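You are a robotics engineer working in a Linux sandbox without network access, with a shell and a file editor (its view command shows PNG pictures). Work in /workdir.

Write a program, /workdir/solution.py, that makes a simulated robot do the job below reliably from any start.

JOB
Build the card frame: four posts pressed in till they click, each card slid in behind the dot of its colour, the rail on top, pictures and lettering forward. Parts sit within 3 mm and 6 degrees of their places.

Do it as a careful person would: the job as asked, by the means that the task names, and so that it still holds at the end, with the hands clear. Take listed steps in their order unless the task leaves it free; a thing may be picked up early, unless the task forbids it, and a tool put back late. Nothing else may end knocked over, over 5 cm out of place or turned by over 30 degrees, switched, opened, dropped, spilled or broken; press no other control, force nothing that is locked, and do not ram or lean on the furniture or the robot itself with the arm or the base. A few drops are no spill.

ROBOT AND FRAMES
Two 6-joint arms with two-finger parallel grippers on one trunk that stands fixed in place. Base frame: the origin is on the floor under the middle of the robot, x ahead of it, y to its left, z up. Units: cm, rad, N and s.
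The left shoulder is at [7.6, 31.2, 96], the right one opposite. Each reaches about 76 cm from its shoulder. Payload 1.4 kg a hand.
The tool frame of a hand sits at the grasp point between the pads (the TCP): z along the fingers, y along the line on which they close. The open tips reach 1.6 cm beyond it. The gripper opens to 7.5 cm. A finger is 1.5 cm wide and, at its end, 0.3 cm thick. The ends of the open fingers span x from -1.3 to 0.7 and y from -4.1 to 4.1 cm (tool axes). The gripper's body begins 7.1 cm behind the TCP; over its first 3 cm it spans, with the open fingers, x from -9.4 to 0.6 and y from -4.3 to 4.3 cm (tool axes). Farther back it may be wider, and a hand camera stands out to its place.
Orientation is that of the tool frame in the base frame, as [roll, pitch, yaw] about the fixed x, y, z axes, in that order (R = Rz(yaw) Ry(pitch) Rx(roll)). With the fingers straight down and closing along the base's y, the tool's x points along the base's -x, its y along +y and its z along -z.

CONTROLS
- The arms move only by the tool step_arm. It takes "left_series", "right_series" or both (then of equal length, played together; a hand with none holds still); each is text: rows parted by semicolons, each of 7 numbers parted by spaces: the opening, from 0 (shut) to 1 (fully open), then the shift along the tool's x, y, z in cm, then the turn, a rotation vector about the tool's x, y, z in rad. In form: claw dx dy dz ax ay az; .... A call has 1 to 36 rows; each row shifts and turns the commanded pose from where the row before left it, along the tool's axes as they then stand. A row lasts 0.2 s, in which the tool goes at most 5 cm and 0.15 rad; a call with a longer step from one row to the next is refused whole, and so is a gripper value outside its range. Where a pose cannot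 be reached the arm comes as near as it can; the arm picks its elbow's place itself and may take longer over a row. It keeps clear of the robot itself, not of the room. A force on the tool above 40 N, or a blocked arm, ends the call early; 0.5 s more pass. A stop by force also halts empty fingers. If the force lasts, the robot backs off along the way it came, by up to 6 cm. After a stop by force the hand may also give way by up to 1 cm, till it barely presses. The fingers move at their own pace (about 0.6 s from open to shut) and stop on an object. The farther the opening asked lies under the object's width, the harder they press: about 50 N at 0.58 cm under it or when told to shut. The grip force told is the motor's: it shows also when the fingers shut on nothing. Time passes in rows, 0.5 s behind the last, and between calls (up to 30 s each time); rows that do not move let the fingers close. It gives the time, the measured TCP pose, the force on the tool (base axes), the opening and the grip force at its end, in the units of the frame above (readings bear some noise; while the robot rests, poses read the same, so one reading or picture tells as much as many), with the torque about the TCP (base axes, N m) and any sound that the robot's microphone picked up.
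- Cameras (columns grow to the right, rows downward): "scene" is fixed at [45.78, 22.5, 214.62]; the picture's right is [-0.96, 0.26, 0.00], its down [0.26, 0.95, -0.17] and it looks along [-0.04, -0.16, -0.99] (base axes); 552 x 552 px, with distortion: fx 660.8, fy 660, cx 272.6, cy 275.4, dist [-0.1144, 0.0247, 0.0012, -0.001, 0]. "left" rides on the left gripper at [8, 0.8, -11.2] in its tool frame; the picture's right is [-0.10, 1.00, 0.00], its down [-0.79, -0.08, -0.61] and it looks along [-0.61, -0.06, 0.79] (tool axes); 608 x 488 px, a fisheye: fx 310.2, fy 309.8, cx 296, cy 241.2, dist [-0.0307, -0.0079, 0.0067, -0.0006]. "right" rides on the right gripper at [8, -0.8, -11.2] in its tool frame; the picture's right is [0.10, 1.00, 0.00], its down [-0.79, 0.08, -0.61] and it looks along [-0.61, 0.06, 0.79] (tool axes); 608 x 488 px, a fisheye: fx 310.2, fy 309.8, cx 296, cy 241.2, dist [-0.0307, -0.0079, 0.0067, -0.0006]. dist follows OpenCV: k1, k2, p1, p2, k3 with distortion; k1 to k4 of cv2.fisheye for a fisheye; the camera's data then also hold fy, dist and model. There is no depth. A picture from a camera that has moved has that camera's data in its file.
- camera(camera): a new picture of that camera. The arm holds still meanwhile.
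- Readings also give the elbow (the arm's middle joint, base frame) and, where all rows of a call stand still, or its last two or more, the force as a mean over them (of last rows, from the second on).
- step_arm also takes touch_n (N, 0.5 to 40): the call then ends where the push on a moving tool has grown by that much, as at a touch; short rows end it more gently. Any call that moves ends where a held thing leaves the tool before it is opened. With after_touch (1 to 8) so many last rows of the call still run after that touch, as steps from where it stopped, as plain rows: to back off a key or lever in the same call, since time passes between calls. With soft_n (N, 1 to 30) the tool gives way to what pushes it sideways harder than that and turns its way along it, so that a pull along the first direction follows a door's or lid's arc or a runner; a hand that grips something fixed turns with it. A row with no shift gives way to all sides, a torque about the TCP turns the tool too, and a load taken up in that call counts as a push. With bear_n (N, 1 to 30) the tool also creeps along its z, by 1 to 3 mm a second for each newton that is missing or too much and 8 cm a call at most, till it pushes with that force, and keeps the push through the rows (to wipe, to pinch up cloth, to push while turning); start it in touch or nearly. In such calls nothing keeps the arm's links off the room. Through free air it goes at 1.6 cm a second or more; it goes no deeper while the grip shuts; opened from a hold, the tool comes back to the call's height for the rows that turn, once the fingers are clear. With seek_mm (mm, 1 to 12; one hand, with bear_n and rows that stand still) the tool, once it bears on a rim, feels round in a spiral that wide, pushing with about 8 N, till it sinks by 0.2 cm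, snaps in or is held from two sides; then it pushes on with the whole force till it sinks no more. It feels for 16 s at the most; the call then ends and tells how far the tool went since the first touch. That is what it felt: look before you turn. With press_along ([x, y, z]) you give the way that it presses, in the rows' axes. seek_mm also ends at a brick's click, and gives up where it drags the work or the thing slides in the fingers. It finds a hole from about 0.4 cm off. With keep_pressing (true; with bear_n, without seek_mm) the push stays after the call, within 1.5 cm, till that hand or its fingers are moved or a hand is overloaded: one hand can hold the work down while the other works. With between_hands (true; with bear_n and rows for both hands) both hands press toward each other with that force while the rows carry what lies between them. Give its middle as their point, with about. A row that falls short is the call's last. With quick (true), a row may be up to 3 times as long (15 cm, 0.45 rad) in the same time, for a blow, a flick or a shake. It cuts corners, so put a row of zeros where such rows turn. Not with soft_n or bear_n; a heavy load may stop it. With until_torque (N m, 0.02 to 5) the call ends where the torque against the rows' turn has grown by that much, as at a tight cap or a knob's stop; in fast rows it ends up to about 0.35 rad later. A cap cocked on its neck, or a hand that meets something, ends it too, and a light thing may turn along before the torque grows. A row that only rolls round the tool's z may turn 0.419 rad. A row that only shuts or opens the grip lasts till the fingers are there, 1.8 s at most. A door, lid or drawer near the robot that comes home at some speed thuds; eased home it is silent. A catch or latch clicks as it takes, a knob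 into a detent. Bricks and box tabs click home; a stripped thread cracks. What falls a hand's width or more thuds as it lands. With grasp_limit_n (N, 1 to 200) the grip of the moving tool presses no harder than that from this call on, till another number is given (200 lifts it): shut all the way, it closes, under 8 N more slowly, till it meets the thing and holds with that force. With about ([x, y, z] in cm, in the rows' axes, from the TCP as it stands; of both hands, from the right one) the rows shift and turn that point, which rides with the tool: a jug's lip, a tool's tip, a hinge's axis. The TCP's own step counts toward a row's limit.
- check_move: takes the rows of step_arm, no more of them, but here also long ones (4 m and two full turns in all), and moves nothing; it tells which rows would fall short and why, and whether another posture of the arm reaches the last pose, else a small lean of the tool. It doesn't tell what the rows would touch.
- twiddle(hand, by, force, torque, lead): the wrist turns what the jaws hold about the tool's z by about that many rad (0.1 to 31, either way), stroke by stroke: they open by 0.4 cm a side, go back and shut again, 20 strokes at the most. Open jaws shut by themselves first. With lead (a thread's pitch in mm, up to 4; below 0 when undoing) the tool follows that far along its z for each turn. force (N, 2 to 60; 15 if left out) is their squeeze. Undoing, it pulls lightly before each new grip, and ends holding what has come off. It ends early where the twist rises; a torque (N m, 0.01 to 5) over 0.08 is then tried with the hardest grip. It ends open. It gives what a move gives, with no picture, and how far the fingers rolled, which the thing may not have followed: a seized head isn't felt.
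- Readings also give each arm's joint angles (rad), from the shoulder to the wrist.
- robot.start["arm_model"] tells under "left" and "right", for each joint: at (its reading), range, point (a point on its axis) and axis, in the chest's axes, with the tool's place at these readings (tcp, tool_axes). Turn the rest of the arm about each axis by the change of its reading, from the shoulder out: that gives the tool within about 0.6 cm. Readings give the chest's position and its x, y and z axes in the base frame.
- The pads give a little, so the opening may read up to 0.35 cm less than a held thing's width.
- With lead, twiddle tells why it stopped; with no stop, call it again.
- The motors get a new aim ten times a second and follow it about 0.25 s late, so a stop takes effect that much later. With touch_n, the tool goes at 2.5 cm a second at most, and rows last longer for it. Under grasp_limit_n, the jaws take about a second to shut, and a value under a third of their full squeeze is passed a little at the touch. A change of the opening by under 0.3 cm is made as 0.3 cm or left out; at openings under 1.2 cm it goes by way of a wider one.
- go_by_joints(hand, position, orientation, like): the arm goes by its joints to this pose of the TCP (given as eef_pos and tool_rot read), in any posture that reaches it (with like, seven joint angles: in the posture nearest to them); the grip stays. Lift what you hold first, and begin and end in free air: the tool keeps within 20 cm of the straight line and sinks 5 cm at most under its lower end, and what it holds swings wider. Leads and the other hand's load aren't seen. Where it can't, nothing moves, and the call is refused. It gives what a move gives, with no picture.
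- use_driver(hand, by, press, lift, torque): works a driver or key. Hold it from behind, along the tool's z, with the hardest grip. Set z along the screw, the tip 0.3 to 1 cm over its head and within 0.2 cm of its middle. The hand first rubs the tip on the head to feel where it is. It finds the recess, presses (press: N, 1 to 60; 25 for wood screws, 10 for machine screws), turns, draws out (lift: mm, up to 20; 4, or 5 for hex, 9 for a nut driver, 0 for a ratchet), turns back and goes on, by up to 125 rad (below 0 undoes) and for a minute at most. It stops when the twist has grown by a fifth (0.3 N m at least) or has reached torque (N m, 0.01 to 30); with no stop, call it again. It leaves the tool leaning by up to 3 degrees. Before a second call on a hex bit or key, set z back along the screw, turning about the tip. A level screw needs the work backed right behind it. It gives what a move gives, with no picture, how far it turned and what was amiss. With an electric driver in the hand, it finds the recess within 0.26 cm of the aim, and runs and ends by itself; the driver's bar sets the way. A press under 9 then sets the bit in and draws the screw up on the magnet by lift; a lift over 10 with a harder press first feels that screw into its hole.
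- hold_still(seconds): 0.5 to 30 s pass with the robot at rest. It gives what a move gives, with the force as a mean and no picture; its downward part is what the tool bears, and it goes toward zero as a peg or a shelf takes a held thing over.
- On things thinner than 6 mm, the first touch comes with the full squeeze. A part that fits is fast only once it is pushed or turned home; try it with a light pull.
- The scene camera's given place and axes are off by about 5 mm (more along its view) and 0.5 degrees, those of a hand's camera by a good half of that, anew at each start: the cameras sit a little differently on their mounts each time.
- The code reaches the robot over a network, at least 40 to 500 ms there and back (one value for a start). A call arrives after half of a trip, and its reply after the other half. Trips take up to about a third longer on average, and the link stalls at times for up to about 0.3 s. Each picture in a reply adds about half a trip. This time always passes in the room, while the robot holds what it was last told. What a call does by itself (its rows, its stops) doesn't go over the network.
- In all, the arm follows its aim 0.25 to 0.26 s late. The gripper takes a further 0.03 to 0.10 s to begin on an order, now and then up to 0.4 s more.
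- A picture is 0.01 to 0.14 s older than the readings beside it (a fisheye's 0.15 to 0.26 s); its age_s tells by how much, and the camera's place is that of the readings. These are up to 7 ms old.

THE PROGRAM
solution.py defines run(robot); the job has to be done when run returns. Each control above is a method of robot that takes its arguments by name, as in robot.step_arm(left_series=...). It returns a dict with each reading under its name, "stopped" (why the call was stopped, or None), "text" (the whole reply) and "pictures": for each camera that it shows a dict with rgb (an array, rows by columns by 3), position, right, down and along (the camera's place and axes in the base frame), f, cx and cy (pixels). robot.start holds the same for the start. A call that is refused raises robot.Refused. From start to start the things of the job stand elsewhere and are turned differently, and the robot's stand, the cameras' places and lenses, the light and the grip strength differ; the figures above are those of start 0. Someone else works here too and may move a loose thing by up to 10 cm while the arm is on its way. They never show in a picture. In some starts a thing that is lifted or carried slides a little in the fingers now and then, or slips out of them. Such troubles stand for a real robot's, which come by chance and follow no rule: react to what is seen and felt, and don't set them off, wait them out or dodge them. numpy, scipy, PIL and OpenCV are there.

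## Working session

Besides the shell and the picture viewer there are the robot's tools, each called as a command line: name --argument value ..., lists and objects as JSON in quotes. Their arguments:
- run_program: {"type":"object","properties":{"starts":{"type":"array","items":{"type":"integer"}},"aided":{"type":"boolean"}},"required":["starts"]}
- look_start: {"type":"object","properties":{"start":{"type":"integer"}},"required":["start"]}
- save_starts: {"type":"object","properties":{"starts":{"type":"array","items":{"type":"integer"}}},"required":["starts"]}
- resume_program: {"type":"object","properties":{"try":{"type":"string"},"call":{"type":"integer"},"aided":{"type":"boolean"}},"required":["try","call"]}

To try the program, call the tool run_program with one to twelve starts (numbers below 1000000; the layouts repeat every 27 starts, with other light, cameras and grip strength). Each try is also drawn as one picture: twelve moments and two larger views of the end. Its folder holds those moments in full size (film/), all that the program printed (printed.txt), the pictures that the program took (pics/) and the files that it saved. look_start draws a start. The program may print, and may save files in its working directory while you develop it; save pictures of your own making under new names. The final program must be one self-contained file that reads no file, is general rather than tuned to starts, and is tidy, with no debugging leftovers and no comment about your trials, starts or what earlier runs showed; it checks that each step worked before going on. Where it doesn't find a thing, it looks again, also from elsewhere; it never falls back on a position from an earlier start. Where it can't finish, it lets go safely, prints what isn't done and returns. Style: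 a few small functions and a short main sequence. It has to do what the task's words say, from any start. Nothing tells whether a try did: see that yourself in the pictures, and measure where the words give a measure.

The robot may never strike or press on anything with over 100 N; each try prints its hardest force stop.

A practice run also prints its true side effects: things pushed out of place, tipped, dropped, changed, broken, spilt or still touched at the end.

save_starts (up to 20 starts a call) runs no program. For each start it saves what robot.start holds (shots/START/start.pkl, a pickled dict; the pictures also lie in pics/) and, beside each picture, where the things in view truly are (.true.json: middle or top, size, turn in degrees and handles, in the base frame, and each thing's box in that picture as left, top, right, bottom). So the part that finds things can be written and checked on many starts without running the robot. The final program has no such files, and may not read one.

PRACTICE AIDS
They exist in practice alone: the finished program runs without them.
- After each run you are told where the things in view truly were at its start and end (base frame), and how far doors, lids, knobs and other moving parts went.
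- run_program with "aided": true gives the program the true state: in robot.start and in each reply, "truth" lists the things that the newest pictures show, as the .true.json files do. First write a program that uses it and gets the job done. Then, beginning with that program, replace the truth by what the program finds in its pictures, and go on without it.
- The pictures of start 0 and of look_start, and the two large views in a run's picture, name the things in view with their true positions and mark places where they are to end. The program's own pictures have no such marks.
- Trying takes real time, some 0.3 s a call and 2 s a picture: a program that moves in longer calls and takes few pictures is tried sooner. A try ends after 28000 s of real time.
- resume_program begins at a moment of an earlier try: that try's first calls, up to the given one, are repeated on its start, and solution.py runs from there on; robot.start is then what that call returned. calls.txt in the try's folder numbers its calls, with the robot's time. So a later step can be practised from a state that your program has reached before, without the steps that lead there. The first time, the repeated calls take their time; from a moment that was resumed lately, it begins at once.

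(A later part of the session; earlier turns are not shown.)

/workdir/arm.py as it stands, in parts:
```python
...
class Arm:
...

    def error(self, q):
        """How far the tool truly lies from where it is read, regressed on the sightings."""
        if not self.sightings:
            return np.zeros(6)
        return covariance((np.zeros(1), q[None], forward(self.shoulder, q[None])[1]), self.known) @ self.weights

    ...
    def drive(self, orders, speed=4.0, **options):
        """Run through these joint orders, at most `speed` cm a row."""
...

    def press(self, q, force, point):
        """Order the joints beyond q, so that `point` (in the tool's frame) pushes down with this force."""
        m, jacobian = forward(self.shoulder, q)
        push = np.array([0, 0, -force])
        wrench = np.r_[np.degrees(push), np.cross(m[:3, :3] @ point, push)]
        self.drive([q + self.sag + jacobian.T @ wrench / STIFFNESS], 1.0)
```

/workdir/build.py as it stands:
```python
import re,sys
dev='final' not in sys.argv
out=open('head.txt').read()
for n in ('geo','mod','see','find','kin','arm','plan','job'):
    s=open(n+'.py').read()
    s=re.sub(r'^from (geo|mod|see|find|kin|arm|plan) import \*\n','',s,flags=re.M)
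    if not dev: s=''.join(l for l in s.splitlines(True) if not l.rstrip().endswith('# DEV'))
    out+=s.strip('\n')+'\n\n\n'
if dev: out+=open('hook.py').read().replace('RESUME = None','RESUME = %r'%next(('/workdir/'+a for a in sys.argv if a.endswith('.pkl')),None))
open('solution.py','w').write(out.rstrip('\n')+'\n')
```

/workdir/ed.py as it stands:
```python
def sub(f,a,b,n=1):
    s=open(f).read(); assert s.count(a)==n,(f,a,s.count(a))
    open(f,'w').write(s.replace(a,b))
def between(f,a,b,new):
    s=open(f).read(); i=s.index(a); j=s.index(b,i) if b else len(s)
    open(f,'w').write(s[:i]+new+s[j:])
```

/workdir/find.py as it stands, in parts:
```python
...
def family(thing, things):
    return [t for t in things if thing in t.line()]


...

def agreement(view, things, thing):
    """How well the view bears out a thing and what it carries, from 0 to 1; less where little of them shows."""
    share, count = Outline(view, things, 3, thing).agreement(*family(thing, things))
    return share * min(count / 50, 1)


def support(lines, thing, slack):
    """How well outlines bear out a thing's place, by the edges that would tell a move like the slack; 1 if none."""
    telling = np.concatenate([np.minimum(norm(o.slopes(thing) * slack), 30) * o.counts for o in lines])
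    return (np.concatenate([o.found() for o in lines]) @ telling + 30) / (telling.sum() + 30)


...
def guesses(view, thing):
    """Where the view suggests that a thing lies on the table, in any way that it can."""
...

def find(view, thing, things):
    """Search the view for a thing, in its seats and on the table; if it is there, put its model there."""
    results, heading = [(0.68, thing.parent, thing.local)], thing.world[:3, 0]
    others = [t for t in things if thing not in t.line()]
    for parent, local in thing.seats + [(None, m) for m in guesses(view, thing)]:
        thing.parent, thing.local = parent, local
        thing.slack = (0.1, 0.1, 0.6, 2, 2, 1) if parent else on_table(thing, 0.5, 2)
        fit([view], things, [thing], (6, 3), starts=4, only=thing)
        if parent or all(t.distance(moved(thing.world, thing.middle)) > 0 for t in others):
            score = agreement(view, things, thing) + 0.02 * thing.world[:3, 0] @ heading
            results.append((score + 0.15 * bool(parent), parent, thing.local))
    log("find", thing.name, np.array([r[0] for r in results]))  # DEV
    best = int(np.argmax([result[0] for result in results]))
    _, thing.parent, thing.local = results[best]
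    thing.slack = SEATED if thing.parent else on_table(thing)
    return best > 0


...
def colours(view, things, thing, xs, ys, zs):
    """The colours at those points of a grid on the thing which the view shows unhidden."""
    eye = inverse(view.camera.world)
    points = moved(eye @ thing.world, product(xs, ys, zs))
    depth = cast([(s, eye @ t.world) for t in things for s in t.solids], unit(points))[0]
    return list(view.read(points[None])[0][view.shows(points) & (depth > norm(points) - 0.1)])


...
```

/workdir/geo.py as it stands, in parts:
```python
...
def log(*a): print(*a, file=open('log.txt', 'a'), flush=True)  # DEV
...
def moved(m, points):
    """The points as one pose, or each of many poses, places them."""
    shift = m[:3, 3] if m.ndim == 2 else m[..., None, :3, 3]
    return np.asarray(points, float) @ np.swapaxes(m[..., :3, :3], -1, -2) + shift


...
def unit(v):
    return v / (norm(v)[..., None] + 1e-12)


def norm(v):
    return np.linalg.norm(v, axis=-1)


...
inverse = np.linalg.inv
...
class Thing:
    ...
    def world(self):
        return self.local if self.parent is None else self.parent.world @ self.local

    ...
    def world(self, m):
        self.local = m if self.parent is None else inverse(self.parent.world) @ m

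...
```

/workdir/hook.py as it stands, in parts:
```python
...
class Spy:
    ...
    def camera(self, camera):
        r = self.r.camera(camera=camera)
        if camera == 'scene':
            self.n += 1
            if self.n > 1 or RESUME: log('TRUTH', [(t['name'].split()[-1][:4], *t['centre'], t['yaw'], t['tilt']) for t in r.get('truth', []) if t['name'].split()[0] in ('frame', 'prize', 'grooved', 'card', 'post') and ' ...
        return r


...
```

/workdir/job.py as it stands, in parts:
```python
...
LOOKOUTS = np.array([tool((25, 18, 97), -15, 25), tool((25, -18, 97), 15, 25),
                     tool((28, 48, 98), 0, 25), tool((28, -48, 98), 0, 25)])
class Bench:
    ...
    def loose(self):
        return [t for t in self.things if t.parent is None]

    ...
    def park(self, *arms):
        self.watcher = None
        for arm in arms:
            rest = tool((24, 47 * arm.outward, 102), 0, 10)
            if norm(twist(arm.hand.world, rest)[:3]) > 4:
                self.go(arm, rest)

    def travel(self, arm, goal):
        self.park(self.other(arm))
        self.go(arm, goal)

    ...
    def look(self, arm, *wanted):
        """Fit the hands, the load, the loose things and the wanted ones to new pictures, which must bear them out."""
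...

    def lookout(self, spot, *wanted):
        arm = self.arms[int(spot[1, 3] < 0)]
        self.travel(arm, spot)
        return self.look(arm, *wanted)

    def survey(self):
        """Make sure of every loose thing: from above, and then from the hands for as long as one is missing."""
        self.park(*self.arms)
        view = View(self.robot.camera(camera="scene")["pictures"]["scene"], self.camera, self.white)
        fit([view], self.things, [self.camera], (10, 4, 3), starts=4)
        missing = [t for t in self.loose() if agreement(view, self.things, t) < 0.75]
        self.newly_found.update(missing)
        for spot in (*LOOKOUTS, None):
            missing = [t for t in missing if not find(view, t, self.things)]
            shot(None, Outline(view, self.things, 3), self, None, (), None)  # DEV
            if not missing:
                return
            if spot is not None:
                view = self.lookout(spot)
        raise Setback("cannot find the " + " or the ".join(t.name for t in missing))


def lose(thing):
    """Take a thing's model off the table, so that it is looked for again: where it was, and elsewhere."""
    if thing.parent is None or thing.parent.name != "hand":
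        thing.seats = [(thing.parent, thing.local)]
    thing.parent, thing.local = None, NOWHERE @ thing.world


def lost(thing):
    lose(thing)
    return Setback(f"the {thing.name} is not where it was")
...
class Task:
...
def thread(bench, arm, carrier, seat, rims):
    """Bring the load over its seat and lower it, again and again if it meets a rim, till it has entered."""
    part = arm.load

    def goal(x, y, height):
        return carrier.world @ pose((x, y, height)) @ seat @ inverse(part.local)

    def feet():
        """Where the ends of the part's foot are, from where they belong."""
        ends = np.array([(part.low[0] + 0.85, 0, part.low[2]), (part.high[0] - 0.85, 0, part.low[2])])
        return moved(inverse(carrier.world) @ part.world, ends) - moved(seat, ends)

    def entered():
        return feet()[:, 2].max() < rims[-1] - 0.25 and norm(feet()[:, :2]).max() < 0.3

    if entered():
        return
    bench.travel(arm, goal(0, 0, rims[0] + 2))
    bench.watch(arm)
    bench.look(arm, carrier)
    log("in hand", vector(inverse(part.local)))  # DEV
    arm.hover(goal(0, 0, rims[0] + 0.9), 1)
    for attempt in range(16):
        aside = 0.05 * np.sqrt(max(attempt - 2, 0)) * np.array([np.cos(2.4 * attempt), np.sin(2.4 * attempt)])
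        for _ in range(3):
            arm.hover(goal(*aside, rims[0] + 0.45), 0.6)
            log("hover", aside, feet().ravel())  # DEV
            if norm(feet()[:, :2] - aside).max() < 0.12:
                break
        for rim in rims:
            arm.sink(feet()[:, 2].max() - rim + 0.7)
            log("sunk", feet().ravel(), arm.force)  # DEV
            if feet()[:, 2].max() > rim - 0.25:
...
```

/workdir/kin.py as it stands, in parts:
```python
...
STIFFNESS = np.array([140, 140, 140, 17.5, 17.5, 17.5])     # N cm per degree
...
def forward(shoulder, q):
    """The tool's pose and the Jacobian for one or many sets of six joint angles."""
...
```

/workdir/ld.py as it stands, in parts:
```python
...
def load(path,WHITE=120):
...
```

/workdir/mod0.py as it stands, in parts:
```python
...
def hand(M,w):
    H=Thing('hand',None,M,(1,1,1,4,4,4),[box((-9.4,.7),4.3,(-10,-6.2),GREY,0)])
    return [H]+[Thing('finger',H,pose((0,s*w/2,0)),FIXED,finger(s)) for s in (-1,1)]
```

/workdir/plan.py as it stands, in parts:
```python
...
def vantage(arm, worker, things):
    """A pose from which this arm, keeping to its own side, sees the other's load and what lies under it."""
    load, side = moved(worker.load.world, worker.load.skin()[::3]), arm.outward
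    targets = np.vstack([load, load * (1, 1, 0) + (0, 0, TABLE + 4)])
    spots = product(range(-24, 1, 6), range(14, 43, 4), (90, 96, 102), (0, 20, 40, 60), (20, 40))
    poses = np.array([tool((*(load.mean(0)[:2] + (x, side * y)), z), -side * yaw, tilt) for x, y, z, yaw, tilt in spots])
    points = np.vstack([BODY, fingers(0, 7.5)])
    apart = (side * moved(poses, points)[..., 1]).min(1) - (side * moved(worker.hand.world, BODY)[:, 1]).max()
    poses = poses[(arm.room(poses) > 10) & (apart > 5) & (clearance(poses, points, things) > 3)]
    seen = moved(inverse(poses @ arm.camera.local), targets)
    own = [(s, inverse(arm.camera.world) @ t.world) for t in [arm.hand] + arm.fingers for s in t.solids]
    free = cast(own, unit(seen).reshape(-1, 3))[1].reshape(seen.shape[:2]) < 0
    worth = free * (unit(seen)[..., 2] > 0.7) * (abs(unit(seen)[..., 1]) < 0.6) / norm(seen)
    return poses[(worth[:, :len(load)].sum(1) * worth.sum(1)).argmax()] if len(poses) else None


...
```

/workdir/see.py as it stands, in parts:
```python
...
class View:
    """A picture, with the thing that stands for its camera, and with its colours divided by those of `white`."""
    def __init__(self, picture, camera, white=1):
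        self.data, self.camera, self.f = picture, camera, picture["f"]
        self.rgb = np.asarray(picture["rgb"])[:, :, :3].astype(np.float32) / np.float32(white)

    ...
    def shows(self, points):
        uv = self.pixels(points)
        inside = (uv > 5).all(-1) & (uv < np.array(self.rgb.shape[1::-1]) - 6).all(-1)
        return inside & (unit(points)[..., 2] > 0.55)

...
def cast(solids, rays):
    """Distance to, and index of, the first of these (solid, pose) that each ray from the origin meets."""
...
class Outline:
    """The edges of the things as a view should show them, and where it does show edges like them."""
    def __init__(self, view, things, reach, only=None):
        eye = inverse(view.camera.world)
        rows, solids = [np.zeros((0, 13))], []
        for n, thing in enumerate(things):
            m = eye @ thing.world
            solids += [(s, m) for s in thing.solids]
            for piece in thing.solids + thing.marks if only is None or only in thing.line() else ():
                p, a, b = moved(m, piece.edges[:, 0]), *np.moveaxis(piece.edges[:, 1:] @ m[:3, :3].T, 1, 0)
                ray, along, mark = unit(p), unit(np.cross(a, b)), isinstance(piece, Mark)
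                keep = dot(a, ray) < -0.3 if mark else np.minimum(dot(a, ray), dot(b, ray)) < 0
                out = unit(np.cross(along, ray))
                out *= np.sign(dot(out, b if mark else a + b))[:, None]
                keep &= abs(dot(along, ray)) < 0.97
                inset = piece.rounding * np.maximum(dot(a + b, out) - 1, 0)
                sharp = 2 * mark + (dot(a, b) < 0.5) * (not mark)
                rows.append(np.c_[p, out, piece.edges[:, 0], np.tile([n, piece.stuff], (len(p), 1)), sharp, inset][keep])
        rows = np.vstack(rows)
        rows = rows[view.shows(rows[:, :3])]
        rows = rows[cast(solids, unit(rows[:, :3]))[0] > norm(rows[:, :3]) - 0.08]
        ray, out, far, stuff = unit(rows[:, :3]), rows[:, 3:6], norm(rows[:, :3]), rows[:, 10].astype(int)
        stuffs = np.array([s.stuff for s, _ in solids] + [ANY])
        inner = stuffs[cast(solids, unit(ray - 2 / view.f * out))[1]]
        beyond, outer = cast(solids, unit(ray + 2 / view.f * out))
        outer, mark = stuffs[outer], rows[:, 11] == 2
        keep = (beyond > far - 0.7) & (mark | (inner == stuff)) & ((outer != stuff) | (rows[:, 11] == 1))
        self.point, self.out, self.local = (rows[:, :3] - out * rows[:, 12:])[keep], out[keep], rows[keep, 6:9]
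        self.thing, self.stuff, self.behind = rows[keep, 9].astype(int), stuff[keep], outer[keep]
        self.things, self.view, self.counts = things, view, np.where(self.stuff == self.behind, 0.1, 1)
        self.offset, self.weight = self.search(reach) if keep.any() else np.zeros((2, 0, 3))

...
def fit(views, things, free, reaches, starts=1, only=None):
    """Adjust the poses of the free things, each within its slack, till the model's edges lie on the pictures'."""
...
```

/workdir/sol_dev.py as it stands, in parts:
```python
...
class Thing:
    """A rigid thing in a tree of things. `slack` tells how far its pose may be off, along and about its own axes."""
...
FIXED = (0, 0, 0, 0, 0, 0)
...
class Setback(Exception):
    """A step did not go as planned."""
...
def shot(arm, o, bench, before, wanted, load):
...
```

```bash
cd /workdir && sed -n 331,600p job.py
```

```text
        for _ in range(3):
            arm.hover(goal(*aside, rims[0] + 0.45), 0.6)
            log("hover", aside, feet().ravel())  # DEV
            if norm(feet()[:, :2] - aside).max() < 0.12:
                break
        for rim in rims:
            arm.sink(feet()[:, 2].max() - rim + 0.7)
            log("sunk", feet().ravel(), arm.force)  # DEV
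            if feet()[:, 2].max() > rim - 0.25:
                break
        bench.look(arm, carrier)
        log("seen", feet().ravel(), vector(inverse(part.local)))  # DEV
        if entered():
            return
        arm.move(raised(arm.hand.world, rims[0] + 0.4 - feet()[:, 2].min()), 1)
    raise Setback(f"the {part.name} does not go in")


def push_home(arm, goal, grips):
    """Lower the load to its goal and press it down, harder and harder till it clicks."""
    try:
        arm.move(goal @ inverse(arm.load.local), 1.5, touch_n=18)
        q = arm.aim(goal @ inverse(arm.load.local))
        for force in grips.forces:
            arm.press(q, force, moved(arm.load.local, (0, 0, arm.load.low[2])))
            log("press", force, twist(goal, arm.load.world), arm.force)  # DEV
            if arm.clicked:
                break
        arm.press(q, 0, np.zeros(3))
    except Setback:
        if not arm.clicked:
            raise
    if grips.clicks and not arm.clicked:
        raise Setback(f"the {arm.load.name} does not click")


def insert(bench, carrier, seat, grips):
    """Put the load in a seat of the carrier; the fingers stay on it."""
    arm, part = bench.way.arm, bench.way.part
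    part.seats = part.seats[:1] + [(carrier, seat)]
    thread(bench, arm, carrier, seat, grips.rims)
    push_home(arm, carrier.world @ seat, grips)
    part.parent, part.local, part.slack = carrier, seat, SEATED


def put_back(bench):
    """Return the load to where it was taken from."""
    way = bench.way
    carrier, seat = way.part.seats[0]
    if carrier is None or carrier.world[2, 3] > NOWHERE[2, 3]:
        return put_down(bench, lowered(way.part, carrier.world @ seat if carrier else seat))
    rims = way.grips.rims if carrier is bench.base else [carrier.high[2] - seat[2, 3] - way.part.low[2]]
    insert(bench, carrier, seat, way.grips._replace(rims=rims, forces=(3,), clicks=False))
    let_go(bench, way)


# ---------------------------------------------------------------- making room


def drag(bench, thing, move, handles, grips):
    """Slide a thing over the table by a part that stands in it."""
    way = min((cheapest(bench, grips, [h], [move @ h.world]) for h in handles), key=lambda w: w.price)
    arm, goal = way.arm, move @ thing.world
    log("DRAG", thing.name, vector(thing.world), vector(goal), way.price, arm.side, vector(way.grasp))  # DEV
    take_hold(bench, way)
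    grasp = inverse(thing.world) @ arm.hand.world
    arm.move(goal @ grasp, 0.8)
    for _ in range(3):
        log("lag", arm.order - arm.q, arm.force, twist(goal @ grasp, arm.hand.world))  # DEV
        arm.drive([arm.order + arm.aim(goal @ grasp) - arm.q], 0.5)
    log("lag", arm.order - arm.q, arm.force, twist(goal @ grasp, arm.hand.world))  # DEV
    thing.world = resting(thing, arm.hand.world @ inverse(grasp))
    arm.drive([arm.aim(thing.world @ grasp) + arm.sag], 0.5)
    thing.world = resting(thing, arm.hand.world @ inverse(grasp))
    log("dragged", vector(thing.world))  # DEV
    let_go(bench, way)
    settle(bench, arm, thing)
    log("stands", vector(thing.world))  # DEV


def parking(bench):
    """Shifts that take the rail to bare table on the left."""
    rail = bench.rail
    bare = bare_table(bench.lookout(LOOKOUTS[2]))
    bare |= rail.distance(np.dstack([GRID, np.full(bare.shape, TABLE)])) < 4
    turns = [a + b for a in (0, 180) for b in range(-30, 31, 10)]
    steps = product(bench.edge + np.arange(1, 16, 1.5), np.arange(20, 70, 2.5), turns) - (*rail.world[:2, 3], 0)
    moves = sliding(rail, steps)
    points = moved(moves, footprint(rail))
    cells = np.clip((points[..., :2] - GRID[0, 0]) / CELL, 0, np.array(bare.shape) - 1).astype(int)
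    return moves[bare[cells[..., 0], cells[..., 1]].all(1) & (points[..., 0].min(1) > bench.edge)
                 & (gaps(rail, moves, [t for t in bench.loose() if t is not rail]) > 2.5)]


def set_rail_aside(bench, frame):
    """Lay the rail where it can be brought onto a frame at `frame` from; tipped towards upright, if it is not."""
    rail, moves = bench.rail, parking(bench)
    up = np.round(rail.world[2, :3])
    roll = np.degrees(np.arctan2(up[1], up[2]))
    top = pose(rail.middle + up * (abs(up) @ rail.half), (-roll, 0, 0)) @ pose((0, 0, -rail.high[2]))
    grips = RAIL_GRIPS._replace(poses=top @ RAIL_GRIPS.poses)
    tipped, upright = lowered(rail, rail.world @ pose(turn=[(-62 * np.sign(roll), 0, 0), (-roll, 0, 0)]))
    log("spots", len(moves), roll)  # DEV
    if not len(moves):
        raise Setback("there is no room to set the rail aside")
    later = least(prices(bench, RAIL_GRIPS, [rail], frame @ bench.stages[-1][0].seats,
                         moves @ upright @ inverse(rail.world), roughly=True)) + 0.2 * moves[:, 1] @ rail.world[:, 3]
    now = least(prices(bench, grips, [rail], [tipped], after=moves, roughly=True))
    ways = [(cheapest(bench, grips, [rail], [moves[n] @ tipped]), later[n]) for n in np.argsort(now + later)[:30]]
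    way = min(ways, key=lambda pair: pair[0].price + pair[1])[0]
    log("ASIDE", vector(way.goal), way.price, vector(way.grasp))  # DEV
    pick(bench, way)
    put_down(bench, way.goal)


def shift(bench, thing, steps, handles, grips, worth):
    """Slide a thing by the one of these steps that eases the open tasks most, if that is worth it."""
    others, steps = [t for t in bench.loose() if t is not thing], np.vstack([(0, 0, 0), steps])
    fixed = [t for t in others if not (thing is bench.base and t is bench.rail and not bench.rail_aside)]
    steps = steps[passable(thing, steps, fixed, bench.edge - 2.5)]
    moves = sliding(thing, steps)
    handling = np.min([least(prices(bench, grips, [h], [h.world], after=moves)) + 3 * norm(h.local[:2, 3]) for h in handles], 0)
    price = toil(bench, thing, moves) + (worth + 0.3 * handling + 0.5 * norm(steps * (1, 1, 0.2))) * steps.any(1)
    free = np.where(passable(thing, steps, others, bench.edge - 2.5), price, np.inf)
    log("shift", thing.name, price[0], price.min(), steps[price.argmin()], free.min(), steps[free.argmin()])  # DEV
    if free.min() > price.min() + 30:
        set_rail_aside(bench, moves[price.argmin()] @ thing.world)
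        bench.rail_aside = True
        return shift(bench, thing, steps[1:], handles, grips, worth)
    if free.argmin():
        drag(bench, thing, moves[free.argmin()], handles, grips)


def relay(bench, stage):
    """If neither arm does well with both a card and its bay, have one stand it in a free bay for the other."""
    for task, other in itertools.permutations(stage, 2):
        card, stop = task.parts[0], bench.base.world @ other.seats
        way = cheapest(bench, CARD_GRIPS, [card], stop)
        stood = make_card(bench.base, other.seats[0, :3, 3])
        rest = prices(bench, CARD_GRIPS, [stood], bench.base.world @ task.seats).min()
        if max(way.price, rest) + 30 < best_way(bench, task).price:
            log("RELAY", way.price, rest)  # DEV
            pick(bench, way)
            insert(bench, bench.base, other.seats[0], CARD_GRIPS)
            return let_go(bench, way)


def nudges(bench):
    """Steps of the card holder after which it still counts as in its place."""
    steps = product(np.arange(-4.2, 0.1, 0.7), range(-3, 4), range(-24, 25, 6))
    away = np.array([twist(bench.holder_home, m) for m in sliding(bench.card_holder, steps) @ bench.card_holder.world])
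    return steps[(norm(away[:, :2]) < 4.25) & (abs(away[:, 5]) < 25)]


def bring_in_reach(bench, stage):
    """Draw the base, and if need be the card holder a little, to where the arms can do the tasks."""
    def hardest():
        return max(best_way(bench, task).price for task in stage)

    if bench.rail.world[2, 2] < 0.7:
        set_rail_aside(bench, bench.base.world)
    handles = [p for p in bench.posts if p in bench.placed()]
    if handles and hardest() > 15:
        steps = product(np.arange(-18, 1, 1.5), np.arange(-9, 10, 1.5), range(-24, 25, 8))
        shift(bench, bench.base, steps, handles, HANDLE_GRIPS, 10)
    if all(task.parts[0].parent is bench.card_holder for task in stage):
        if hardest() > 25:
            shift(bench, bench.card_holder, nudges(bench), [task.parts[0] for task in stage], CARD_GRIPS, 25)
        relay(bench, stage)


# ---------------------------------------------------------------- the job


def check_seat(bench, arm, task):
    """See that the part that was just let go sits all the way down."""
    part, seat, task.part = task.part, task.part.local, None
    part.slack = (0.05, 0.05, 0.3, 0.5, 0.5, 0.5)
    bench.look(arm, part)
    log("placed", vector(inverse(seat) @ part.local))  # DEV
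    if abs(moved(inverse(seat) @ part.local, part.skin()) - part.skin())[:, 2].max() > 0.3:
        raise Setback(f"{task.name} does not sit right")
    part.local, part.slack, task.part = seat, SEATED, part


def rank(bench, way):
    """First what is in the frame already, then what is easy; the first post near the middle, as the base's handle."""
    off_middle = norm(twist(bench.base.world, way.goal)[:2]) * (not bench.placed())
    return not alike(way.part.world, way.goal), way.part.parent is not bench.base, way.price + 4 * off_middle


def fit_next(bench, stage):
    """Put the next part of this stage in its place."""
    keep(bench)  # DEV
    if bench.way:
        tasks = [t for t in stage if bench.way.part in t.parts and best_way(bench, t).price < FEASIBLE]
        if not tasks or bench.setbacks > 2:
            return put_back(bench)
        stage = tasks
    else:
        bring_in_reach(bench, stage)
    keep(bench)  # DEV
    way, task = min(((best_way(bench, task), task) for task in stage), key=lambda pair: rank(bench, pair[0]))
    seat = inverse(bench.base.world) @ way.goal
    log("TASK", task.name, round(seat[0, 3], 1), way.arm.side, way.price, vector(way.grasp), "t", way.arm.time)  # DEV
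    if not bench.way:
        pick(bench, way)
    insert(bench, bench.base, seat, task.grips)
    task.part = way.part
    let_go(bench, way)
    if not task.grips.clicks:
        check_seat(bench, way.arm, task)
    bench.setbacks = 0


def withdraw(bench):
    """After a setback: note what the hands still hold, and lift them clear."""
    for arm in bench.arms:
        if arm.slipped():
            log("DROP", arm.load.name, arm.side, vector(arm.hand.world), arm.time)  # DEV
            lose(arm.load)
            bench.way = arm.load = None
        if not arm.load and arm.opening < 2:
            arm.grip(arm.width + PLAY)
        ups = raised(arm.hand.world, np.arange(16.0))
        free = clearance(ups, outline_of(arm), [t for t in bench.things if t is not arm.load]) > 1.5
        height = (free | (arm.room(raised(ups, 1)) < 2)).argmax()
        arm.move(ups[max(height, 4 * (not arm.load and arm.hand.world[2, 3] < TABLE + 15))], 1.5)


def build(bench):
    """Carry on with the job from whatever state things are in, look the frame over, and take the hands away."""
    withdraw(bench)
    take_stock(bench)
    while bench.open_stages():
        fit_next(bench, bench.open_stages()[0])
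    for spot in LOOKOUTS[:2]:
        bench.lookout(spot, *bench.placed())
    bench.park(*bench.arms)


def give_up(bench):
    """Put down what is held, take the hands away, and tell what is not done."""
    for step in (withdraw, lambda b: b.way and put_back(b), lambda b: b.way and let_go(b, b.way), withdraw, lambda b: b.park(*b.arms)):
        try:
            step(bench)
        except Setback as trouble:
            print("While leaving:", trouble)
    left = [task.name for stage in bench.open_stages() for task in stage]
    print("Not done:", ", ".join(left) or ("the last look at the frame" if bench.stages else "the whole frame"))


def run(robot):
    bench = Bench(robot)
    for _ in range(25):
        try:
            return build(bench)
        except Setback as trouble:
            print("Setback:", trouble)
            log("SETBACK", trouble)  # DEV
            keep(bench)  # DEV
            bench.setbacks += 1
            if bench.setbacks > 7:
                break
    give_up(bench)
```

```bash
cd /workdir && cat t40.py ed.py sm.py st.py dr.sh; python3 t40.py card 024 | cut -c1-260; ls runs | tail -12
```

```text
import glob,re,sys,numpy as np
for d in sorted(sum((glob.glob('runs/%s_start*'%r) for r in sys.argv[2:]),[])):
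    cur=None
    for l in open(d+'/log.txt'):
        w=l.split()
        if not w: continue
        if w[0] in('TASK','RELAY'):
            if cur and len(cur)>2: print(' '.join(cur))
            cur=[d[5:]+' '+' '.join(w[2:6])[:22]] if sys.argv[1] in l or (w[0]=='RELAY' and sys.argv[1]=='card') else None
        if cur and w[0]=='seen':
            v=[float(x) for x in l[l.index('[')+1:l.index(']')].split()]
            cur.append('(%d %d %.1f)'%(round(100*v[0]),round(50*(v[1]+v[4])),v[2]))
    if cur and len(cur)>2: print(' '.join(cur))
def sub(f,a,b,n=1):
    s=open(f).read(); assert s.count(a)==n,(f,a,s.count(a))
    open(f,'w').write(s.replace(a,b))
def between(f,a,b,new):
    s=open(f).read(); i=s.index(a); j=s.index(b,i) if b else len(s)
    open(f,'w').write(s[:i]+new+s[j:])
import sys,re,glob,os
for d in sorted(glob.glob('runs/%s_start*'%sys.argv[1]),key=lambda d:int(d.split('start')[1])):
    out=[]; t=0
    for l in (open(d+'/log.txt') if os.path.exists(d+'/log.txt') else ()):
        w=l.split()
        if not w: continue
        if w[0]=='look':
            t=max(t,int(w[3][1:]))
        if w[0]=='TASK': out.append('\n  %s%s %s p%.0f:'%(w[2][0].upper() if w[2]!='rail' else 'RAIL', re.search(r' (-?\d+\.\d) (left|right)',l).group(1), re.search(r'(left|right)',l).group(1)[0], float(re.search(r'(left|right) (\S+)',l).group(2))))
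        elif w[0]=='hold' and ('SLID' in l or float(w[1])<.6): out.append('h'+w[1][1:]+('>'+w[2][1:]+'SLID'+re.sub(r'\s+',' ',l[l.index('['):].strip()) if 'SLID' in l else ''))
        elif w[0]=='seen': out.append('.')
        elif w[0]=='press' and int(w[1])>=30: out.append('press'+w[1])
        elif w[0]=='placed':
            v=[float(x) for x in l[l.index('[')+1:l.index(']')].split()]; out.append('z%.2f t%d'%(v[2],t))
        elif w[0] in('DRAG','ASIDE','RELAY'): out.append('\n  '+w[0]+(' '+w[1] if w[0]=='DRAG' else ''))
        elif w[0] in('SETBACK','DROP','TRUTH','STRAY','FOUND'): (w[0]!='TRUTH' or 'T' in sys.argv) and out.append('\n  '+re.sub(r'\s+',' ',l.strip())[:600 if w[0]=='TRUTH' else 110])
    s=' '.join(out).replace(' .','.')
    if 'T' not in sys.argv: s=s.replace('\n  ','| ')
    print(d,s)
import pickle,sys,numpy as np
import solution as S
from solution import *
S.log=print
class U(pickle.Unpickler):
    def persistent_load(self,k): return getattr(S,k)
    def find_class(self,m,n): return getattr(S,n) if hasattr(S,n) and 'numpy' not in m else super().find_class(m,n)
def state(p): return U(open(p,'rb')).load()
(python3 dry.py $1 0 1 2 3 4 5 6 7 8 9 10 11 12 13 > v/d1.txt 2>&1 & python3 dry.py $1 14 15 16 17 18 19 20 21 22 23 24 25 26 > v/d2.txt 2>&1; wait; cat v/d1.txt v/d2.txt)
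024_start11 red card 0.0 right (24 31 10.4) (-2 3 9.6)
024_start11 blue card 8.4 right (-3 -1 10.4) (-5 -4 10.4) (11 -2 9.7)
024_start14 green card -8.4 right (-13 2 10.4) (-20 10 10.4) (-15 4 10.4) (-5 -6 9.7)
024_start23 green card -8.4 left (22 -15 11.6) (-5 -6 10.4) (2 4 10.4) (-5 20 10.4) (-4 6 10.4) (3 1 10.4) (2 6 10.4) (-4 -7 10.4) (28 11 11.6) (-1 7 10.4) (0 -12 10.4) (44 38 11.6) (-16 -5 9.6)
024_start23 blue card 8.4 right (-10 2 10.4) (-8 -3 10.3) (-5 12 10.4) (-5 12 10.3) (-11 -2 10.3) (7 2 9.7)
024_start23 red card 0.0 right (-15 -2 10.4) (-5 -5 9.6)
024_start26 red card 0.0 right (19 15 10.5) (4 22 10.4) (-2 16 10.4) (-2 2 10.4) (-7 17 10.4) (-6 3 10.4) (-7 -2 10.4) (-3 -12 10.4) (0 6 10.4) (-2 6 10.4) (-4 -2 10.4) (-1 15 10.4) (-3 -16 10.4) (5 0 10.0)
024_start26 blue card 8.4 right (-34 16 10.6) (-4 -6 11.7) (-7 6 11.6) (-3 5 11.6) (-21 0 11.7) (-7 -6 11.7) (6 12 11.7) (-15 0 11.7) (52 12 11.4) (-31 14 10.8) (2 -6 11.8) (48 26 11.6) (-65 -2 10.6) (55 1 11.5) (-36 21 10.5) (-36 -14 10.6)
024_start26 blue card 8.4 right (9 -14 11.6) (9 12 11.6) (43 -1 11.3) (-15 20 11.7) (-7 16 11.6) (5 -9 11.6) (7 16 11.6) (-4 -15 11.6) (17 -5 11.6) (-11 9 11.6) (0 -18 11.6) (-6 16 11.7) (-5 -12 11.6) (7 -4 11.7) (-3 20 11.6) (8 -21 11.6)
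024_start26 blue card 8.4 right (7 -7 10.4) (-1 -6 9.6)
024_start3 0.625 (23 22 10.5) (14 5 9.7)
024_start3 green card -8.4 left (-10 16 10.4) (-5 -2 10.4) (-4 -1 10.4) (-8 12 10.4) (-6 -2 10.4) (19 -2 11.6) (-9 14 10.4) (-5 -11 10.4) (11 11 11.6) (-7 14 10.4) (14 -3 11.5) (31 10 11.6) (-27 -1 9.6)
024_start3 blue card 8.4 right (-10 -4 10.4) (-12 -6 10.4) (-3 6 9.8)
023_start0
023_start3
023_start5
023_start6
023_start7
023_start9
024_start11
024_start14
024_start23
024_start26
024_start3
024_start9
```

```bash
cd /workdir && mkdir -p old6 && cp geo.py mod.py see.py find.py kin.py arm.py plan.py job.py hook.py old6/ && cat > e.py <<'EOF'
from ed import *
between('arm.py','    def press(self, q, force, point):',None,'''    def yielding(self, q, forces):
        """How far the joints give way when the foot of the load pushes with these forces."""
        m, jacobian = forward(self.shoulder, q)
        lever = m[:3, :3] @ moved(self.load.local, (0, 0, self.load.low[2]))
        return np.c_[np.degrees(forces), np.cross(lever, forces)] @ jacobian / STIFFNESS

    def press(self, q, force):
        """Order the joints beyond q, so that the load pushes down with this force."""
        self.drive(q + self.sag + self.yielding(q, [(0, 0, -force)]), 1.0)

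    def rub(self, force):
        """Push the load to and fro along its length, with this force."""
        self.drive(self.order + self.yielding(self.q, np.outer((force, -force, 0), self.load.world[:3, 0])), 0.4)
''')
sub('arm.py','''    def error(self, q):''','''    def screens(self):
        """The hand's own solids, placed in its camera's frame."""
        return [(s, inverse(self.camera.world) @ t.world) for t in [self.hand] + self.fingers for s in t.solids]

    def error(self, q):''')
sub('job.py','arm.press(q, force, moved(arm.load.local, (0, 0, arm.load.low[2])))','arm.press(q, force)')
sub('job.py','arm.press(q, 0, np.zeros(3))','arm.press(q, 0)')
sub('plan.py','''    own = [(s, inverse(arm.camera.world) @ t.world) for t in [arm.hand] + arm.fingers for s in t.solids]
    free = cast(own, unit(seen).reshape(-1, 3))[1].reshape(seen.shape[:2]) < 0
    worth = free * (unit(seen)[..., 2] > 0.7) * (abs(unit(seen)[..., 1]) < 0.6) / norm(seen)
    return poses[(worth[:, :len(load)].sum(1) * worth.sum(1)).argmax()] if len(poses) else None
''','''    free = cast(arm.screens(), unit(seen).reshape(-1, 3))[1].reshape(seen.shape[:2]) < 0
    worth = free * (unit(seen)[..., 2] > 0.7) * (abs(unit(seen)[..., 1]) < 0.6) / norm(seen)
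    facing = 0.25 + abs(unit((poses @ arm.camera.local)[:, :3, 3] - load.mean(0)) @ worker.hand.world[:3, 1])
    return poses[(facing * worth[:, :len(load)].sum(1) * worth.sum(1)).argmax()] if len(poses) else None
''')
sub('job.py','''        aside = 0.05 * np.sqrt(max(attempt - 2, 0)) * np.array([np.cos(2.4 * attempt), np.sin(2.4 * attempt)])
''','''        spiral = np.sqrt(max(attempt - 1, 0)) * np.array([np.cos(2.4 * attempt), np.sin(2.4 * attempt)])
        aside = spiral * (0.13 if between_pins else 0.05, 0.05)
''')
sub('job.py','''            if feet()[:, 2].max() > rim - 0.25:
                break
''','''            if feet()[:, 2].max() > rim - 0.25:
                break
        if between_pins and abs(feet()[:, 2].max() - rims[-1]) < 0.3:
            arm.rub(3)
            log("rubbed", feet().ravel(), arm.force)  # DEV
''')
sub('job.py','''    """Bring the load over its seat and lower it, again and again if it meets a rim, till it has entered."""
    part = arm.load
''','''    """Bring the load over its seat and lower it, again and again if it meets a rim, till it has entered."""
    part, between_pins = arm.load, len(rims) > 1
''')
EOF
python3 e.py && grep -n "TASK\|KEEP" runs/024_start3/log.txt | cut -c1-110; grep -n "TASK\|KEEP" runs/024_start26/log.txt | cut -c1-110; head -5 runs/024_start3/calls.txt | cut -c1-200
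```

```text
11:KEEP state_19.pkl
12:KEEP state_19.pkl
13:TASK a post -4.2 left 0.625 [  -0.     -0.2     8.   -116.4   116.4    20.53] t 16.7
40:KEEP state_83.pkl
41:KEEP state_83.pkl
42:TASK a post -12.6 left 0.0 [  -0.     -0.2     8.   -119.27  119.27   15.7 ] t 83.9
61:KEEP state_133.pkl
62:KEEP state_133.pkl
63:TASK a post 4.2 left 2.9933633605806422 [  -0.     -0.2     8.   -113.44  113.44   25.15] t 133.3
82:KEEP state_185.pkl
83:KEEP state_185.pkl
84:TASK a post 12.6 left 9.309606307137097 [  -0.     -0.2     8.   -110.4   110.4    29.58] t 185.6
103:KEEP state_236.pkl
178:KEEP state_424.pkl
179:TASK the green card -8.4 left 0.625 [ -0.3   0.    8.2   0.  160.    0. ] t 384.3
286:KEEP state_598.pkl
287:KEEP state_598.pkl
288:TASK the blue card 8.4 right 2.04232397957803 [   0.3    -0.      8.2  -177.27    0.     31.26] t 455.1
323:KEEP state_672.pkl
324:KEEP state_672.pkl
325:TASK the red card 0.0 right 6.103899319737908 [   0.3    -0.      8.2  -175.73    0.     38.96] t 672.3
349:KEEP state_725.pkl
350:KEEP state_725.pkl
351:TASK the rail -0.0 left 0.0 [  0.   0.   2.   0. 165.   0.] t 699.8
12:KEEP state_22.pkl
13:KEEP state_22.pkl
14:TASK a post -4.2 left 18.528155400756418 [ -0.2   0.    8.    0.  135.    0. ] t 20.3
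41:KEEP state_88.pkl
50:KEEP state_111.pkl
56:KEEP state_123.pkl
85:KEEP state_206.pkl
89:KEEP state_213.pkl
104:KEEP state_243.pkl
105:TASK a post -12.6 left 0.0 [  0.     0.2    8.   119.27 119.27 -15.7 ] t 208.0
126:KEEP state_291.pkl
128:KEEP state_291.pkl
129:TASK a post 4.2 left 7.832289823100171 [  0.     0.2    8.   110.4  110.4  -29.58] t 291.6
151:KEEP state_343.pkl
153:KEEP state_343.pkl
154:TASK a post 12.6 left 20.980580099934695 [  0.     0.2    8.    97.52  97.52 -45.48] t 343.6
174:KEEP state_392.pkl
189:KEEP state_426.pkl
190:TASK the red card 0.0 right 3.743488379122797 [   0.3    -0.      8.2  -178.46    0.     23.49] t 426.9
299:KEEP state_593.pkl
300:KEEP state_593.pkl
301:TASK the blue card 8.4 right 4.026331076305404 [ -0.3   0.    8.2   0.  170.    0. ] t 593.2
419:KEEP state_755.pkl
422:KEEP state_764.pkl
423:KEEP state_764.pkl
424:TASK the blue card 8.4 right 3.089511843345694 [ -0.3   0.    8.2   0.  170.    0. ] t 764.2
535:KEEP state_902.pkl
538:KEEP state_911.pkl
539:KEEP state_911.pkl
540:TASK the blue card 8.4 right 3.0897930018204245 [ -0.3   0.    8.2   0.  170.    0. ] t 911.8
562:KEEP state_949.pkl
563:KEEP state_949.pkl
564:TASK the green card -8.4 right 7.810457867543191 [   0.3    -0.      8.2  -179.32    0.     15.69] t 949.8
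590:KEEP state_1012.pkl
591:KEEP state_1012.pkl
592:TASK the rail -0.0 left 5.8065692201655 [  0.   0.   2.   0. 155.   0.] t 985.6
1 1.1 s step_arm
2 2.2 s step_arm
3 3.5 s step_arm
4 5.1 s step_arm
5 5.5 s camera
```

```bash
cd /workdir && cat > e.py <<'EOF'
from ed import *
sub('see.py','''        self.data, self.camera, self.f = picture, camera, picture["f"]
''','''        self.data, self.camera, self.f, self.screens = picture, camera, picture["f"], []
''')
sub('see.py','rows, solids = [np.zeros((0, 13))], []','rows, solids = [np.zeros((0, 13))], list(view.screens)')
between('find.py','def agreement(view','def support','''def agreement(views, things, thing):
    """How well the views bear out a thing and what it carries, from 0 to 1; less where little of them shows."""
    shares, counts = np.transpose([Outline(v, things, 3, thing).agreement(*family(thing, things)) for v in views])
    weights = np.minimum(counts / 50, 1)
    return shares @ weights / max(weights.sum(), 1)


''')
sub('find.py','''def find(view, thing, things):
    """Search the view for a thing, in its seats and on the table; if it is there, put its model there."""''','''def find(views, thing, things):
    """Search the views for a thing, in its seats and on the table; if it is there, put its model there."""''')
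sub('find.py','[(None, m) for m in guesses(view, thing)]','[(None, m) for view in views for m in guesses(view, thing)]')
sub('find.py','fit([view], things, [thing], (6, 3), starts=4, only=thing)','fit(views, things, [thing], (6, 3), starts=4, only=thing)')
sub('find.py','score = agreement(view, things, thing)','score = agreement(views, things, thing)')
sub('find.py','depth = cast([(s, eye @ t.world) for t in things for s in t.solids], unit(points))[0]','depth = cast(view.screens + [(s, eye @ t.world) for t in things for s in t.solids], unit(points))[0]')
between('job.py','    def lookout(self','def lose(thing)','''    def lookout(self, spot, *wanted):
        """A view from this spot that stays good when the hand moves on."""
        arm = self.arms[int(spot[1, 3] < 0)]
        self.travel(arm, spot)
        view = self.look(arm, *wanted)
        view.camera, view.screens = Thing("camera", None, arm.camera.world, FIXED), arm.screens()
        return view

    def survey(self):
        """Make sure of every loose thing: from above, and then from the hands for as long as one is missing."""
        def found(thing):
            if thing in self.posts + self.cards:
                return len(views) > 2 and find(views, thing, self.things)
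            return find(views[-1:], thing, self.things)

        self.park(*self.arms)
        views = [View(self.robot.camera(camera="scene")["pictures"]["scene"], self.camera, self.white)]
        fit(views, self.things, [self.camera], (10, 4, 3), starts=4)
        missing = [t for t in self.loose() if agreement(views, self.things, t) < 0.75]
        self.newly_found.update(missing)
        for spot in (*LOOKOUTS, None):
            missing = [t for t in missing if not found(t)]
            shot(None, Outline(views[-1], self.things, 3), self, None, (), None)  # DEV
            if not missing:
                return
            if spot is not None:
                views.append(self.lookout(spot))
        raise Setback("cannot find the " + " or the ".join(t.name for t in missing))


''')
EOF
python3 e.py && python3 build.py && grep -n "agreement(view\|find(view" *.py | grep -v "^sol\|^t[0-9]" ; cat dry.py; grep -n " 42[34]\.[0-9] s\| 59[23]\.[0-9] s" runs/024_start3/calls.txt runs/024_start26/calls.txt
```

```text
e.py:6:between('find.py','def agreement(view','def support','''def agreement(views, things, thing):
e.py:14:sub('find.py','''def find(view, thing, things):
e.py:15:    """Search the view for a thing, in its seats and on the table; if it is there, put its model there."""''','''def find(views, thing, things):
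e.py:19:sub('find.py','score = agreement(view, things, thing)','score = agreement(views, things, thing)')
e.py:33:                return len(views) > 2 and find(views, thing, self.things)
e.py:34:            return find(views[-1:], thing, self.things)
e.py:39:        missing = [t for t in self.loose() if agreement(views, self.things, t) < 0.75]
find.py:37:def agreement(views, things, thing):
find.py:71:def find(views, thing, things):
find.py:80:            score = agreement(views, things, thing) + 0.02 * thing.world[:3, 0] @ heading
job.py:109:                return len(views) > 2 and find(views, thing, self.things)
job.py:110:            return find(views[-1:], thing, self.things)
job.py:115:        missing = [t for t in self.loose() if agreement(views, self.things, t) < 0.75]
import os,json,sys,types,time,pickle
import job as J, plan as P, find as F, geo
from job import *
out=[]
for m in (J,P,F): m.log=lambda *a:None
J.keep=lambda b:None
def layout(s):
    T={}
    for c in('scene','left','right'):
        for t in json.load(open('shots/%d/pics/000_%s.true.json'%(s,c)))['things']:
            if t['name'] in('frame base','frame rail','card holder','post holder'): T[t['name']]=t
    c=T['frame base']['centre']
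    T.setdefault('post holder',dict(centre=[c[0]-4,c[1]+28],yaw=-85))
    return T
def bench(s,jitter=0):
    b=Bench.__new__(Bench); b.lay_out()
    b.arms=[types.SimpleNamespace(shoulder=np.array((6,y,96.)),side=n,load=None,time=0) for y,n in((30,'L'),(-30,'R'))]
    for a in b.arms:
        a.bias=np.array([float(os.environ.get('B',0)),0,0,0,0,0]); a.room=types.MethodType(Arm.room,a)
    T=layout(s)
    for t,n in zip(b.things,('frame base','frame rail','post holder','card holder')):
        t.local=pose((*T[n]['centre'][:2],75),(0,0,T[n]['yaw']))
    return b
def hold_(b,w):
    if w.price>FEASIBLE: out.append('!!')
def pick_(b,w): hold_(b,w); b.way=w
def put_(b,g):
    w=b.way; out.append('park(%d %d %d:%d)'%(*g[:2,3],vector(g)[5],w.price)); w.part.local=g; b.way=None
def drag_(b,thing,move,handles,grips):
    w=min((cheapest(b,grips,[h],[move@h.world]) for h in handles),key=lambda w:w.price); hold_(b,w)
    thing.local=move@thing.local; out.append('%s(%d %d %d:%d)'%(thing.name[0].upper(),*thing.local[:2,3],vector(move)[5],w.price))
def ins_(b,c,seat,g):
    w=b.way; w.part.parent,w.part.local=c,seat
    out.append('%s%d'%(w.arm.side,w.price)+('/%d'%round(np.degrees(np.arcsin(w.grasp[2,0]))*-1) if g is not POST_GRIPS else ''))
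def let_(b,w): b.way=None
J.pick,J.put_down,J.drag,J.insert,J.let_go=pick_,put_,drag_,ins_,let_
J.check_seat=lambda *a:None
Bench.lookout=lambda *a:None
if __name__=='__main__':
    order=[int(c) for c in sys.argv[1]]
    for s in map(int,sys.argv[2:]) if sys.argv[2:] else range(27):
        t0=time.time(); b=bench(s); out.clear()
        plan_stages(b,[b.cards[i] for i in order],'abc')
        if b.base.world[1,0]>0: plan_stages(b,[b.cards[i] for i in order[::-1]],'abc')
        J.bare_table=lambda v:(GRID[...,0]<b.edge+21)&(GRID[...,0]>b.edge-1)
        while b.open_stages():
            n=len(b.open_stages()); fit_next(b,b.open_stages()[0])
            if len(b.open_stages())<n: out.append('|')
        print(s,' '.join(out),'%.0fs'%(time.time()-t0),flush=True)
runs/024_start3/calls.txt:206:206 424.6 s step_arm
runs/024_start3/calls.txt:300:300 593.2 s step_arm
runs/024_start26/calls.txt:208:208 423.4 s step_arm
runs/024_start26/calls.txt:209:209 424.8 s step_arm
runs/024_start26/calls.txt:318:318 593.2 s step_arm
runs/024_start26/calls.txt:319:319 593.5 s camera
```

```bash
cd /workdir && python3 build.py runs/024_start26/state_593.pkl
```

```text
(no output)
```

resume_program --try "024_start26" --call 318 --aided true

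```text
start 26: the program ran to its end; ended at 824 s after 125 calls; force stops 0; side effects: none; picture: runs/025_start26/film.png
truly, at the start (base frame, cm): frame base middle [53.3, -9.5, 76.1], turned -75.0 degrees; prize card middle [54.9, -36.5, 81.1], turned -81.0 degrees; prize card middle [48.6, -35.2, 81.1], turned -81.0 degrees; prize card middle [43.1, -38.5, 81.1], turned -81.0 degrees; frame rail middle [38.1, -10.6, 75.8], turned -93.0 degrees; grooved post middle [45.0, 24.2, 82.4], turned -118.0 degrees; grooved post middle [53.8, 19.5, 82.4], turned -118.0 degrees; grooved post middle [42.4, 19.2, 82.4], turned -118.0 degrees; grooved post middle [51.2, 14.6, 82.4], turned -118.0 degrees; card holder middle [48.8, -36.3, 76.3], turned -81.0 degrees; block battery middle [63.5, -23.5, 75.8], turned -90.0 degrees; post holder middle [48.1, 19.4, 76.1], turned -118.0 degrees; battery tester test button middle [67.7, -14.0, 77.8], slid to -0.0 (shut 0.0, open 0.3); plastic drawer tag middle [62.0, -33.0, 75.3], turned -90.0 degrees; colored pencil middle [69.0, 1.4, 83.3], turned 0.0 degrees; block battery middle [68.5, -23.5, 75.8], turned -90.0 degrees
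truly, at the end (base frame, cm): frame base middle [37.9, -9.7, 76.1], turned -86.0 degrees; prize card middle [37.3, -1.3, 82.3], turned -85.0 degrees; prize card middle [37.9, -9.7, 82.3], turned -86.0 degrees; prize card middle [38.5, -18.2, 82.3], turned -86.0 degrees; frame rail middle [37.9, -9.8, 88.5], turned -86.0 degrees; grooved post middle [37.0, 2.9, 82.5], turned -85.0 degrees; grooved post middle [38.9, -22.3, 82.5], turned -86.0 degrees; grooved post middle [37.6, -5.5, 82.5], turned 94.0 degrees; grooved post middle [38.2, -13.9, 82.5], turned -85.0 degrees; card holder middle [48.8, -36.3, 76.3], turned -81.0 degrees; post holder middle [48.1, 19.4, 76.1], turned -118.0 degrees
truly, parts that move: battery tester test button slides from 0 (shut) to 3 (open) mm: -0 at the start, -0 to -0 on the way, -0 at the end; tag printer clear button slides from 0 (shut) to 3 (open) mm: -0 at the start, -0 to -0 on the way, -0 at the end; paint mixer run button slides from 0 (shut) to 3 (open) mm: -0 at the start, -0 to -0 on the way, -0 at the end; mixer cup turns from 0 (shut) to 360 (open) degrees: 0 at the start, 0 to 0 on the way, 0 at the end; tag printer print button slides from 0 (shut) to 3 (open) mm: -0 at the start, -0 to -0 on the way, -0 at the end; tag printer o button slides from 0 (shut) to 3 (open) mm: -0 at the start, -0 to -0 on the way, -0 at the end; tag printer r button slides from 0 (shut) to 3 (open) mm: -0 at the start, -0 to -0 on the way, -0 at the end
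```

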